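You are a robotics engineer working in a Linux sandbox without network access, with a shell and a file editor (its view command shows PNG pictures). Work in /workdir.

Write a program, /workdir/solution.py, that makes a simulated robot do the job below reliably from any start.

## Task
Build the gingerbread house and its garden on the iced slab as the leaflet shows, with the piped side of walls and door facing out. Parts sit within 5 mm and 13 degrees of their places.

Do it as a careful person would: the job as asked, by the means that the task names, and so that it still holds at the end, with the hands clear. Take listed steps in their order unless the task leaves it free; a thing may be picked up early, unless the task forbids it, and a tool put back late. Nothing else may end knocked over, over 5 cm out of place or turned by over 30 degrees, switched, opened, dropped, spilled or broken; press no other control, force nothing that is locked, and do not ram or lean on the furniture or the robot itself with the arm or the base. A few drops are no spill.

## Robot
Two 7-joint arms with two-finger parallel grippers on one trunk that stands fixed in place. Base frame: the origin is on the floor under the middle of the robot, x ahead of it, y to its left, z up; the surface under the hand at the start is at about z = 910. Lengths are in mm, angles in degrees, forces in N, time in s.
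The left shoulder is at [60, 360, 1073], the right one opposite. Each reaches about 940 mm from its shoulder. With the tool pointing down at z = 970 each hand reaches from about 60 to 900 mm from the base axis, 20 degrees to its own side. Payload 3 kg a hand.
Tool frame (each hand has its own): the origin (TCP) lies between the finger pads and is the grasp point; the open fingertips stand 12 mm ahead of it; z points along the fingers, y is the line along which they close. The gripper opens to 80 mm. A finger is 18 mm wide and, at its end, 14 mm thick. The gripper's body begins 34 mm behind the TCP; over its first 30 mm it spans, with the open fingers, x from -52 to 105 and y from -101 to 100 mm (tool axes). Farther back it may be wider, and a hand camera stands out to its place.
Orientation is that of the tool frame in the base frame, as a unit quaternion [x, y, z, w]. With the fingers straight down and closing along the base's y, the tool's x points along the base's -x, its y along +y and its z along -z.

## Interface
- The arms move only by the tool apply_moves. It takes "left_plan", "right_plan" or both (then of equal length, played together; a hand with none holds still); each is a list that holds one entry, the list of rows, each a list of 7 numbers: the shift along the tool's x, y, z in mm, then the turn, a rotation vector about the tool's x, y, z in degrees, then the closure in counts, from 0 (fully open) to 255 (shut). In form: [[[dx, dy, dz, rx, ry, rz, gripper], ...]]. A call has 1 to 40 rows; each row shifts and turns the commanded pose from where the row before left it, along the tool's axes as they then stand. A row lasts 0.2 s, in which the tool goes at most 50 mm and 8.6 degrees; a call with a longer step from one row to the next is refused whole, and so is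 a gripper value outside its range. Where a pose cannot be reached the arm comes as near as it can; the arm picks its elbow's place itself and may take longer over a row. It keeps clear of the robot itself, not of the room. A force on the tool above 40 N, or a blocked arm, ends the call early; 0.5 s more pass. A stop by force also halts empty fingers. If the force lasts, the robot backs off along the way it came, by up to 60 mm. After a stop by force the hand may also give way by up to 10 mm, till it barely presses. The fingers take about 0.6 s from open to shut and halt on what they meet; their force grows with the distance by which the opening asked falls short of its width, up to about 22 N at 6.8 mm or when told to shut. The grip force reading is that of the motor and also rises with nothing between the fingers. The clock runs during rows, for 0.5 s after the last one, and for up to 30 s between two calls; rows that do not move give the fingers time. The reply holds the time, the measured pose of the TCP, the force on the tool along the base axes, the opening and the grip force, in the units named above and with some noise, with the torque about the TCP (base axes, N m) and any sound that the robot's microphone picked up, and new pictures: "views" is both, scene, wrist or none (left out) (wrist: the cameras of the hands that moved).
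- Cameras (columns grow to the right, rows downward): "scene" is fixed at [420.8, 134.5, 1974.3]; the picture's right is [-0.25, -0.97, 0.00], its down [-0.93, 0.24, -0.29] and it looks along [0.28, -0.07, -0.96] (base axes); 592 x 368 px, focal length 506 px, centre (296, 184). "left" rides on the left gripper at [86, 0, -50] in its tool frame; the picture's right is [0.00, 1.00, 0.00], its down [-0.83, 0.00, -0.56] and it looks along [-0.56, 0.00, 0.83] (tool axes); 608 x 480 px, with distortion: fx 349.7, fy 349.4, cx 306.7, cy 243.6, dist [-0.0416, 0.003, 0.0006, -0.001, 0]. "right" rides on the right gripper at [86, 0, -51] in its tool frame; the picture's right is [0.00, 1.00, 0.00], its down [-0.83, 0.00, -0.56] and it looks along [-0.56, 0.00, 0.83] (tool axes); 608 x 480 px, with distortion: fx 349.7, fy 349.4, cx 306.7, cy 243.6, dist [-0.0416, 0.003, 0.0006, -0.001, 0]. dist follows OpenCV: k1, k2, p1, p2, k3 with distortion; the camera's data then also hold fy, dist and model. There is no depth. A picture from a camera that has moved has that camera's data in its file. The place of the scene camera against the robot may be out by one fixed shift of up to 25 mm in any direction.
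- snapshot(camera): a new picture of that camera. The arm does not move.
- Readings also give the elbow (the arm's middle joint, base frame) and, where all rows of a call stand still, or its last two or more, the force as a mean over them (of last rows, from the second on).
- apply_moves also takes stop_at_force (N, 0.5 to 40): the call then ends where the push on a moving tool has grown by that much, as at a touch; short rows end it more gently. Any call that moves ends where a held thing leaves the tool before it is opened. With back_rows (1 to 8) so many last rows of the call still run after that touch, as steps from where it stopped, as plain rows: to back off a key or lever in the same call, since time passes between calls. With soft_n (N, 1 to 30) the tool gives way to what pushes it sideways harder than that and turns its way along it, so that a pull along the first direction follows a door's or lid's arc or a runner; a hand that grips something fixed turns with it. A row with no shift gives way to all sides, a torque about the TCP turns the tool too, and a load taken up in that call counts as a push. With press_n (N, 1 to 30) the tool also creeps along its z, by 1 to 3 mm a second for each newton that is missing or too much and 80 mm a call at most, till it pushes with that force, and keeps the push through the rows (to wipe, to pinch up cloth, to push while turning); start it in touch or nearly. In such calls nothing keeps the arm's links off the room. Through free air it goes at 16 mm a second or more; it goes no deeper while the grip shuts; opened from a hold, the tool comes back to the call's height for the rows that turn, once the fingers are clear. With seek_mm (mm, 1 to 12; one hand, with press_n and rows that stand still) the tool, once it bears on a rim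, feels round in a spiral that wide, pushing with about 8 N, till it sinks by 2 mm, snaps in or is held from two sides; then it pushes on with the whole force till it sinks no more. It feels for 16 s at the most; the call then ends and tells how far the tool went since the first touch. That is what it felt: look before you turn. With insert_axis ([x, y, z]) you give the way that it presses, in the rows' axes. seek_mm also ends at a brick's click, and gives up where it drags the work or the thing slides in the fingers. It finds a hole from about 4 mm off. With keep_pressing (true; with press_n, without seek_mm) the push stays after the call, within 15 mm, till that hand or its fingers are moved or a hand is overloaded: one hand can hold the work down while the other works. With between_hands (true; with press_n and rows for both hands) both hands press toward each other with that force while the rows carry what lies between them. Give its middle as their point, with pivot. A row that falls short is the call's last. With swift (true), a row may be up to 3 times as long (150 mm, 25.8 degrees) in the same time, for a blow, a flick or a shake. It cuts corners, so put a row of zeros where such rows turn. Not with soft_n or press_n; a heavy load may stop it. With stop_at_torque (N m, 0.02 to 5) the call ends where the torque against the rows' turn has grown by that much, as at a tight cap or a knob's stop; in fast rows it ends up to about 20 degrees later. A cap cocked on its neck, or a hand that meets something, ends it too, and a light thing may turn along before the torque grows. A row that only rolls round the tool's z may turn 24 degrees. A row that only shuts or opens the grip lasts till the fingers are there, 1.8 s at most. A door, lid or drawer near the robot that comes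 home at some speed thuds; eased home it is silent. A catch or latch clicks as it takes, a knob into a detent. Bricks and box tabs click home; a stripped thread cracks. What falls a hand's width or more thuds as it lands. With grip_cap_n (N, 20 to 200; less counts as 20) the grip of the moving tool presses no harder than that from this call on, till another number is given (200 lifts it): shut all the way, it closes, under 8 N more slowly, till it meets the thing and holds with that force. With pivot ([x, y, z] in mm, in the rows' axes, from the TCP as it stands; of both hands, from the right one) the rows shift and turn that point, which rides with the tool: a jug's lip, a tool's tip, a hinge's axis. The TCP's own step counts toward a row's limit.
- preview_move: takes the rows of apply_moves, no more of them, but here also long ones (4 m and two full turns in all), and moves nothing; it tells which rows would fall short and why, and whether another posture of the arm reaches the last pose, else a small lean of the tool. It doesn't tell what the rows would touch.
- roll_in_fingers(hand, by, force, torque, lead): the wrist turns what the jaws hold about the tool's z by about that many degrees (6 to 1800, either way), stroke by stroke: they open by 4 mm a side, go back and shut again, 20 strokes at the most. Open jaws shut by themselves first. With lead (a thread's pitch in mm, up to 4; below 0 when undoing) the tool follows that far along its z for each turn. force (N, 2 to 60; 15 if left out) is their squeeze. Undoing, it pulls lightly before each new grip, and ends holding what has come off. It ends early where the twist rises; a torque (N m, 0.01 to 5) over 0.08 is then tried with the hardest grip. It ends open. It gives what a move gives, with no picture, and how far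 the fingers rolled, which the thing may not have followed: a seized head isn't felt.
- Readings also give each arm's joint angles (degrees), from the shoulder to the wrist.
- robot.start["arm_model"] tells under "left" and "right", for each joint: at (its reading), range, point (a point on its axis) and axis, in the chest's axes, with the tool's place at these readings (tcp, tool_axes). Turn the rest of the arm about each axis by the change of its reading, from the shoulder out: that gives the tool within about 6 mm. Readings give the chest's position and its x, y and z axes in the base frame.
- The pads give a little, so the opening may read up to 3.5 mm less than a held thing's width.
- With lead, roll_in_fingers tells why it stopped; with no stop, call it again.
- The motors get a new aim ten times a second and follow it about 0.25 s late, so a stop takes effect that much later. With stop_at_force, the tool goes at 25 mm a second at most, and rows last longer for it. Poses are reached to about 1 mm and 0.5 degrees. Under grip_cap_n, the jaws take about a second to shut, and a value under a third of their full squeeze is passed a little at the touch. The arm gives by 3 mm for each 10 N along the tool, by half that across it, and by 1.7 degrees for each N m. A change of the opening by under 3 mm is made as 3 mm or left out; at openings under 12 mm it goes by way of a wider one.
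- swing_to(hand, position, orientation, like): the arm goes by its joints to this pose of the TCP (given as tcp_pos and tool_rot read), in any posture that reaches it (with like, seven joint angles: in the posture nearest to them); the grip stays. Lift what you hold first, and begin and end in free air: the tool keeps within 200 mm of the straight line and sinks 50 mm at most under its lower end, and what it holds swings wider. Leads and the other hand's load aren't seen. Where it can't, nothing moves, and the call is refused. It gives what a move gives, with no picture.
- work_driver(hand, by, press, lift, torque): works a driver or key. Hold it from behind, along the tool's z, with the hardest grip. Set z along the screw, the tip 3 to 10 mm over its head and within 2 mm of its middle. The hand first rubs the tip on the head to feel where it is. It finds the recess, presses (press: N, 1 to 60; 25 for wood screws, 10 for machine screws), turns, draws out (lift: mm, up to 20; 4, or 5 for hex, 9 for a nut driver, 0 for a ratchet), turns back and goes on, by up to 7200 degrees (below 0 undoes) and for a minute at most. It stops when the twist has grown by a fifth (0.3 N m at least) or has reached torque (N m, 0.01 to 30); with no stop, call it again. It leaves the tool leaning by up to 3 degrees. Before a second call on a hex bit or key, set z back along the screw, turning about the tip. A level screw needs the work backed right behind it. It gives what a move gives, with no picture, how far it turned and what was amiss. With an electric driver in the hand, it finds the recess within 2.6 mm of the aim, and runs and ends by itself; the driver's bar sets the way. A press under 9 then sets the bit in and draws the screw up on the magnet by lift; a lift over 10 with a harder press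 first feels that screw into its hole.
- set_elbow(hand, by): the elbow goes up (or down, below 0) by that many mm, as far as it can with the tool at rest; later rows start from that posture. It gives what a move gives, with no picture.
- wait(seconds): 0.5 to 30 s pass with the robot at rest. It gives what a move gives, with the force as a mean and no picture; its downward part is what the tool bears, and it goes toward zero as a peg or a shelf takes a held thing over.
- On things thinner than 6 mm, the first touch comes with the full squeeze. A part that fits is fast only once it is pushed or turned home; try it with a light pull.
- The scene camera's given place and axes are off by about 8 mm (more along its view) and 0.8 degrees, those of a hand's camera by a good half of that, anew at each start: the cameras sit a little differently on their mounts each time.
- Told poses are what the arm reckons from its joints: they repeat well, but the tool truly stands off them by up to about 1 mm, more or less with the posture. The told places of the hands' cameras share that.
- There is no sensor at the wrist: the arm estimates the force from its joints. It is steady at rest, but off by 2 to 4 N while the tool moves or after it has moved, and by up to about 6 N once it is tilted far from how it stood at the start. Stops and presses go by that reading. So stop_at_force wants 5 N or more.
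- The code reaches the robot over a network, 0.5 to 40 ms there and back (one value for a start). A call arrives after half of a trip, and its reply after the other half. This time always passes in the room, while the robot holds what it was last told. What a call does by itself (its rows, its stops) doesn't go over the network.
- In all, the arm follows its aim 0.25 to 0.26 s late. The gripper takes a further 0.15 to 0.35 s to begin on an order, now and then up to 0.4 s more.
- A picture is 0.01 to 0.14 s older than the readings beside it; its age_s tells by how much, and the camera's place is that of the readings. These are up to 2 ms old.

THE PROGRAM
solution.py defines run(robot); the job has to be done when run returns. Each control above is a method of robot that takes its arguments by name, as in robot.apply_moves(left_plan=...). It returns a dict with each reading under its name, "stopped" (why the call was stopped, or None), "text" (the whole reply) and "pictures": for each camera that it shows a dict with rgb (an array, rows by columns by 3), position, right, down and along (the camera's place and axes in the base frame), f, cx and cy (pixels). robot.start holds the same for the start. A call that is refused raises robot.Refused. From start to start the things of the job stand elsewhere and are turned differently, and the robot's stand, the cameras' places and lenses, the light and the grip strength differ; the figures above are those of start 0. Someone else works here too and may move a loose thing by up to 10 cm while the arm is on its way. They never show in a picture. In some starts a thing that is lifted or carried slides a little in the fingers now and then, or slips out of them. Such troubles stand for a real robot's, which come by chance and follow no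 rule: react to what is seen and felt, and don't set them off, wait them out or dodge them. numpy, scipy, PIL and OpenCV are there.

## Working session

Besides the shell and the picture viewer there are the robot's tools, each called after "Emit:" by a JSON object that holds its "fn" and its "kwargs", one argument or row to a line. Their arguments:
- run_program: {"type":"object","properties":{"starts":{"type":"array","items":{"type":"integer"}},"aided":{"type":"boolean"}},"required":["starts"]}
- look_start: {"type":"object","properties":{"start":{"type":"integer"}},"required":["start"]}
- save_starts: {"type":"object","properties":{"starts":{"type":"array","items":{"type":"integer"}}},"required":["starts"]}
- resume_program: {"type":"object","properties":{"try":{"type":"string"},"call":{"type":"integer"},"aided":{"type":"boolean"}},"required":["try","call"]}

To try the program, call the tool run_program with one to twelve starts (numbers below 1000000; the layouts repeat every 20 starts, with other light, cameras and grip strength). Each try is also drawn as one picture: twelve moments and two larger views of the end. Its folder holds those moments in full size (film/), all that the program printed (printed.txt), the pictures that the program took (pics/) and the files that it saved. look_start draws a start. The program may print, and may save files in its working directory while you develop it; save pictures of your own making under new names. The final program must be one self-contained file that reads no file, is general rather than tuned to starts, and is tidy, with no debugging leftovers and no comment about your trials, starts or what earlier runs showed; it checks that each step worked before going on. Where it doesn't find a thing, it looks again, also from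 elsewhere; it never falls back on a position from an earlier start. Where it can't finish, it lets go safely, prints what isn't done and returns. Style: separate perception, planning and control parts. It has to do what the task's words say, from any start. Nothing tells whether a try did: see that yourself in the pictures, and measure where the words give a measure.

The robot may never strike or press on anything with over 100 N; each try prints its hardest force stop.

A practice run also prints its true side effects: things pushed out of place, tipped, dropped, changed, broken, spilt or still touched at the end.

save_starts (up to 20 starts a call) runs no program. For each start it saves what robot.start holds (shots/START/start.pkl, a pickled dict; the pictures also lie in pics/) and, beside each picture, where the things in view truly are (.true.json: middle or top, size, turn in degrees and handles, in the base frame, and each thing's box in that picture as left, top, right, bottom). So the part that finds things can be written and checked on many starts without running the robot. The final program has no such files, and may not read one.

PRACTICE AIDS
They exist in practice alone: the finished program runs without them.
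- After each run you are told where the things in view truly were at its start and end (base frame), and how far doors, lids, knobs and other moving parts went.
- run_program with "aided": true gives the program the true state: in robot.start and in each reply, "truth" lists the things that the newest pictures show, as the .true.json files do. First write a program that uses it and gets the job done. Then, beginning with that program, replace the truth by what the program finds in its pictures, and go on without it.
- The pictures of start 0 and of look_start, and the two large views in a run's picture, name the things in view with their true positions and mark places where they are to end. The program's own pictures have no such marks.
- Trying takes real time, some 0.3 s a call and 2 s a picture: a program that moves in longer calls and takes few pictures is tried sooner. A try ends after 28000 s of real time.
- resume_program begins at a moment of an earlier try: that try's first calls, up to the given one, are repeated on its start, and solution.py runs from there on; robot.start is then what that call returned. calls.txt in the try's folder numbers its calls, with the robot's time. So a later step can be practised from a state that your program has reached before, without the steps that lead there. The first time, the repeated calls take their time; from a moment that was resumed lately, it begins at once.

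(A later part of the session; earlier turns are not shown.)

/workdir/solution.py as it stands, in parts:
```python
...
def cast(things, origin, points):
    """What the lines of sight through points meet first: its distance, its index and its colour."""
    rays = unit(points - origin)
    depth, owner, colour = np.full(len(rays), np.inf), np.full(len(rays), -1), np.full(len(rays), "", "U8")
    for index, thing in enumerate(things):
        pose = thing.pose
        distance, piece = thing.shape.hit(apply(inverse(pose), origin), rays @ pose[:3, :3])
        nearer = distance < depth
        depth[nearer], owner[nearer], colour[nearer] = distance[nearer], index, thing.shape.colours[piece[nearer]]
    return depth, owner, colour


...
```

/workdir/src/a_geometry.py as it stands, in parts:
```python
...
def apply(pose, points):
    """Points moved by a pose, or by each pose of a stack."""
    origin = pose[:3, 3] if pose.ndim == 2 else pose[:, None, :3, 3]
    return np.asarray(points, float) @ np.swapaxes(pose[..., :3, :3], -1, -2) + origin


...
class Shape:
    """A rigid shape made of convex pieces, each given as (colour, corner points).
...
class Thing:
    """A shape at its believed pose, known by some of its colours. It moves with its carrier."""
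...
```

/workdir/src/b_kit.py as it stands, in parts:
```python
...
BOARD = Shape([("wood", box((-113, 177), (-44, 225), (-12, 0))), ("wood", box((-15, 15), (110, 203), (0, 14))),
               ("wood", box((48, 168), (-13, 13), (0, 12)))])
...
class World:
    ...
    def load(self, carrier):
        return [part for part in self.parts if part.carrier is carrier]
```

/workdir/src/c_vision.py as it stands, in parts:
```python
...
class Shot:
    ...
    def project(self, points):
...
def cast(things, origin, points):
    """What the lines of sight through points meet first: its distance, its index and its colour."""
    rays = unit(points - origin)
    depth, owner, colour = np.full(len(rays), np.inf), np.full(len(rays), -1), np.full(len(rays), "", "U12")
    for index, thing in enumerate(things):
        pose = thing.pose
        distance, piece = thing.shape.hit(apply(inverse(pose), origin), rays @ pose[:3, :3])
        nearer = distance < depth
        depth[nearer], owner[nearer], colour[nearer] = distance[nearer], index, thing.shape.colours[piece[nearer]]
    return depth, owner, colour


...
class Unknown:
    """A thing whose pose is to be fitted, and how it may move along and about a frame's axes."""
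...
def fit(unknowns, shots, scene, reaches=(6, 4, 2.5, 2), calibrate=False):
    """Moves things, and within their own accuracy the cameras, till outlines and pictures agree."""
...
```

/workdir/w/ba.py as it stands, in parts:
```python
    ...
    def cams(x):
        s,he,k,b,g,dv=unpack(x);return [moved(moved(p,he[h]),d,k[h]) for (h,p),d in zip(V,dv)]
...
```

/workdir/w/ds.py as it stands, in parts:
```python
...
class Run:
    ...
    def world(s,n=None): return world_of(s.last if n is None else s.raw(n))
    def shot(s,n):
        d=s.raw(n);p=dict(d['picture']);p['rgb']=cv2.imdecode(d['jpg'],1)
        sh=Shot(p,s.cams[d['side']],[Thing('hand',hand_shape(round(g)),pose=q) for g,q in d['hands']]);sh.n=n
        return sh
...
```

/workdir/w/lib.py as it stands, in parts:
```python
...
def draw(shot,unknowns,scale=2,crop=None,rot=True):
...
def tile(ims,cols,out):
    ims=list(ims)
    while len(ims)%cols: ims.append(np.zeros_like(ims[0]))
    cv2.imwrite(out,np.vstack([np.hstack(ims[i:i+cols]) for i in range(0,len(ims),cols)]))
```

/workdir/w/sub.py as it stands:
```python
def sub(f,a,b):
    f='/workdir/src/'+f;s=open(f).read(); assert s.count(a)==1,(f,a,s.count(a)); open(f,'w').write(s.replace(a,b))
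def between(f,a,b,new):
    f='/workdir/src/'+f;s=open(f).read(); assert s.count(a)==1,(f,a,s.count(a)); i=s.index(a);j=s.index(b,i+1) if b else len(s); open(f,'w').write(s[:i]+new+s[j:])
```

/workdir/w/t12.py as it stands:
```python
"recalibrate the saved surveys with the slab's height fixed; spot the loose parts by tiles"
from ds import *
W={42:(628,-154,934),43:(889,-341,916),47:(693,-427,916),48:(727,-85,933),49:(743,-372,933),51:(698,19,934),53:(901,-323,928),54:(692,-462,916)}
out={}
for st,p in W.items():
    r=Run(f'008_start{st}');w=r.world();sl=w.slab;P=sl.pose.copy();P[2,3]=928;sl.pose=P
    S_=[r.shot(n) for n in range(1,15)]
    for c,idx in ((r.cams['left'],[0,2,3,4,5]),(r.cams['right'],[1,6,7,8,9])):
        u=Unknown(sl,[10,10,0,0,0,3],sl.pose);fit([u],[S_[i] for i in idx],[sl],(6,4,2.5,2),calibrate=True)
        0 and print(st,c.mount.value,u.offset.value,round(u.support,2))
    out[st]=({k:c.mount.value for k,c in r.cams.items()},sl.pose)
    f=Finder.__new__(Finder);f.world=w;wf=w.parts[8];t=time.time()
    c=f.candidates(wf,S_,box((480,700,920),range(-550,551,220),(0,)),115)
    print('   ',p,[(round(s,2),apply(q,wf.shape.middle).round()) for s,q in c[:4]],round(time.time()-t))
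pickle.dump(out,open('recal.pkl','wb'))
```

```bash
cd /workdir/w && python - <<'EOF'
from sub import *
sub('c_vision.py','np.full(len(rays), "", "U8")','np.full(len(rays), "", "U12")')
EOF
python t12.py
```

```text
    (628, -154, 934) [(2.53, array([ 627., -154.,  935.])), (2.31, array([ 627., -154.,  935.])), (0.99, array([ 592., -182.,  935.])), (0.98, array([ 958., -224.,  935.]))] 15
    (889, -341, 916) [(1.65, array([ 901., -307.,  917.])), (1.57, array([ 889., -343.,  917.])), (0.94, array([ 942., -108.,  935.])), (0.76, array([ 952., -104.,  935.]))] 16
    (693, -427, 916) [(1.47, array([ 693., -428.,  917.])), (1.23, array([ 693., -427.,  917.])), (1.04, array([ 670., -436.,  917.])), (0.95, array([ 670., -436.,  917.]))] 17
    (727, -85, 933) [(3.11, array([ 698., -105.,  929.])), (2.97, array([717., -90., 929.])), (1.16, array([904., 212., 935.])), (0.98, array([906., 200., 935.]))] 17
    (743, -372, 933) [(1.54, array([ 744., -373.,  935.])), (1.14, array([ 744., -373.,  935.])), (1.02, array([902., 188., 935.])), (0.87, array([902., 188., 935.]))] 16
    (698, 19, 934) [(3.51, array([699.,  18., 935.])), (2.44, array([699.,  17., 935.])), (1.01, array([926.,  58., 935.])), (0.98, array([928.,  58., 929.]))] 17
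    (901, -323, 928) [(2.56, array([ 901., -324.,  929.])), (2.11, array([ 901., -324.,  929.])), (0.96, array([991.,  16., 935.])), (0.94, array([976.,  28., 935.]))] 15
    (692, -462, 916) [(1.61, array([ 686., -472.,  917.])), (1.37, array([ 702., -442.,  917.])), (1.09, array([ 702., -442.,  917.])), (1.07, array([ 693., -461.,  917.]))] 16
```

```bash
cd /workdir/w && cat >> ds.py <<'EOF'
def recal(st):
    r=Run(f'008_start{st}');m,P=pickle.load(open('recal.pkl','rb'))[st]
    for k,c in r.cams.items(): c.mount.value=m[k]
    w=r.world();w.slab.pose=P
    return r,w
def plan_view(shot,frame,xr,yr,z,s=3,shape=None):
    a=np.arange(yr[1],yr[0],-1/s);b=np.arange(xr[1],xr[0],-1/s);A,B=np.meshgrid(a,b)
    uv=shot.project(apply(frame,np.dstack([B,A,A*0+z]))).astype('f4')
    im=np.uint8(np.clip(cv2.remap(shot.rgb,uv[...,0],uv[...,1],cv2.INTER_CUBIC),0,255))[:,:,::-1].copy()
    for v in range(int(yr[0])//20*20+20,int(yr[1]),20): x=int((yr[1]-v)*s);cv2.putText(im,str(v),(x-10,im.shape[0]-12),0,.35,(255,0,0));cv2.line(im,(x,im.shape[0]-8),(x,im.shape[0]),(255,0,0))
    for v in range(int(xr[0])//20*20+20,int(xr[1]),20): y=int((xr[1]-v)*s);cv2.putText(im,str(v),(9,y+3),0,.35,(255,0,0));cv2.line(im,(0,y),(8,y),(255,0,0))
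    if shape:
        for c,p in shape.pieces:
            cv2.polylines(im,[cv2.convexHull(np.int32(np.c_[(yr[1]-p[:,1])*s,(xr[1]-p[:,0])*s]))],True,(0,255,0),1)
    return im
def refit_tray(w,tray,shots):
    parts=w.load(tray);pieces=[(c,apply(p.local,k)) for p in parts for c,k in p.shape.pieces]
    t=Thing('t',Shape(tray.shape.pieces+pieces),('brown','green'),tray.pose);u=Unknown(t,[10,10,.5,0,0,4]);fit([u],shots,[],(8,4,3,2));tray.pose=t.pose
    t.colours=('wood','brown','green');u2=Unknown(t,[.01]*6);fit([u2],shots,[],(4,2));return u,u2
EOF
cat > t13.py <<'EOF'
from ds import *
ims=[]
r,w=recal(54);s=[r.shot(11),r.shot(12)];u,u2=refit_tray(w,w.rack,s);print(u.support,u.offset.value,[(m.colour,m.matched,m.expected) for m in u2.matches])
ims.append(draw(s[0],[u2],1.5));ims.append(draw(s[1],[u2],1.5))
r,w=recal(53);s=[r.shot(13),r.shot(14)];u,u2=refit_tray(w,w.board,s);print(u.support,u.offset.value,[(m.colour,m.matched,m.expected) for m in u2.matches])
ims.append(draw(s[1],[u2],1.5));ims.append(plan_view(s[0],w.board.pose,(15,195),(-60,168),4,4,BOARD))
tile(ims,2,'/workdir/pics/tr.png')
EOF
python t13.py
```

```text
0.8544131028207461 [-1.42  0.93 -0.95  0.    0.   -0.17] [('wood', 95, 244), ('wood', 13, 287), ('brown', 410, 500), ('brown', 340, 390), ('green', 75, 99), ('green', 94, 109)]
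0.6288532675709001 [-1.08  0.23 -1.01 -0.    0.    0.01] [('wood', 313, 380), ('wood', 298, 355), ('brown', 262, 431), ('brown', 246, 380), ('green', 0, 0), ('green', 0, 0)]
```

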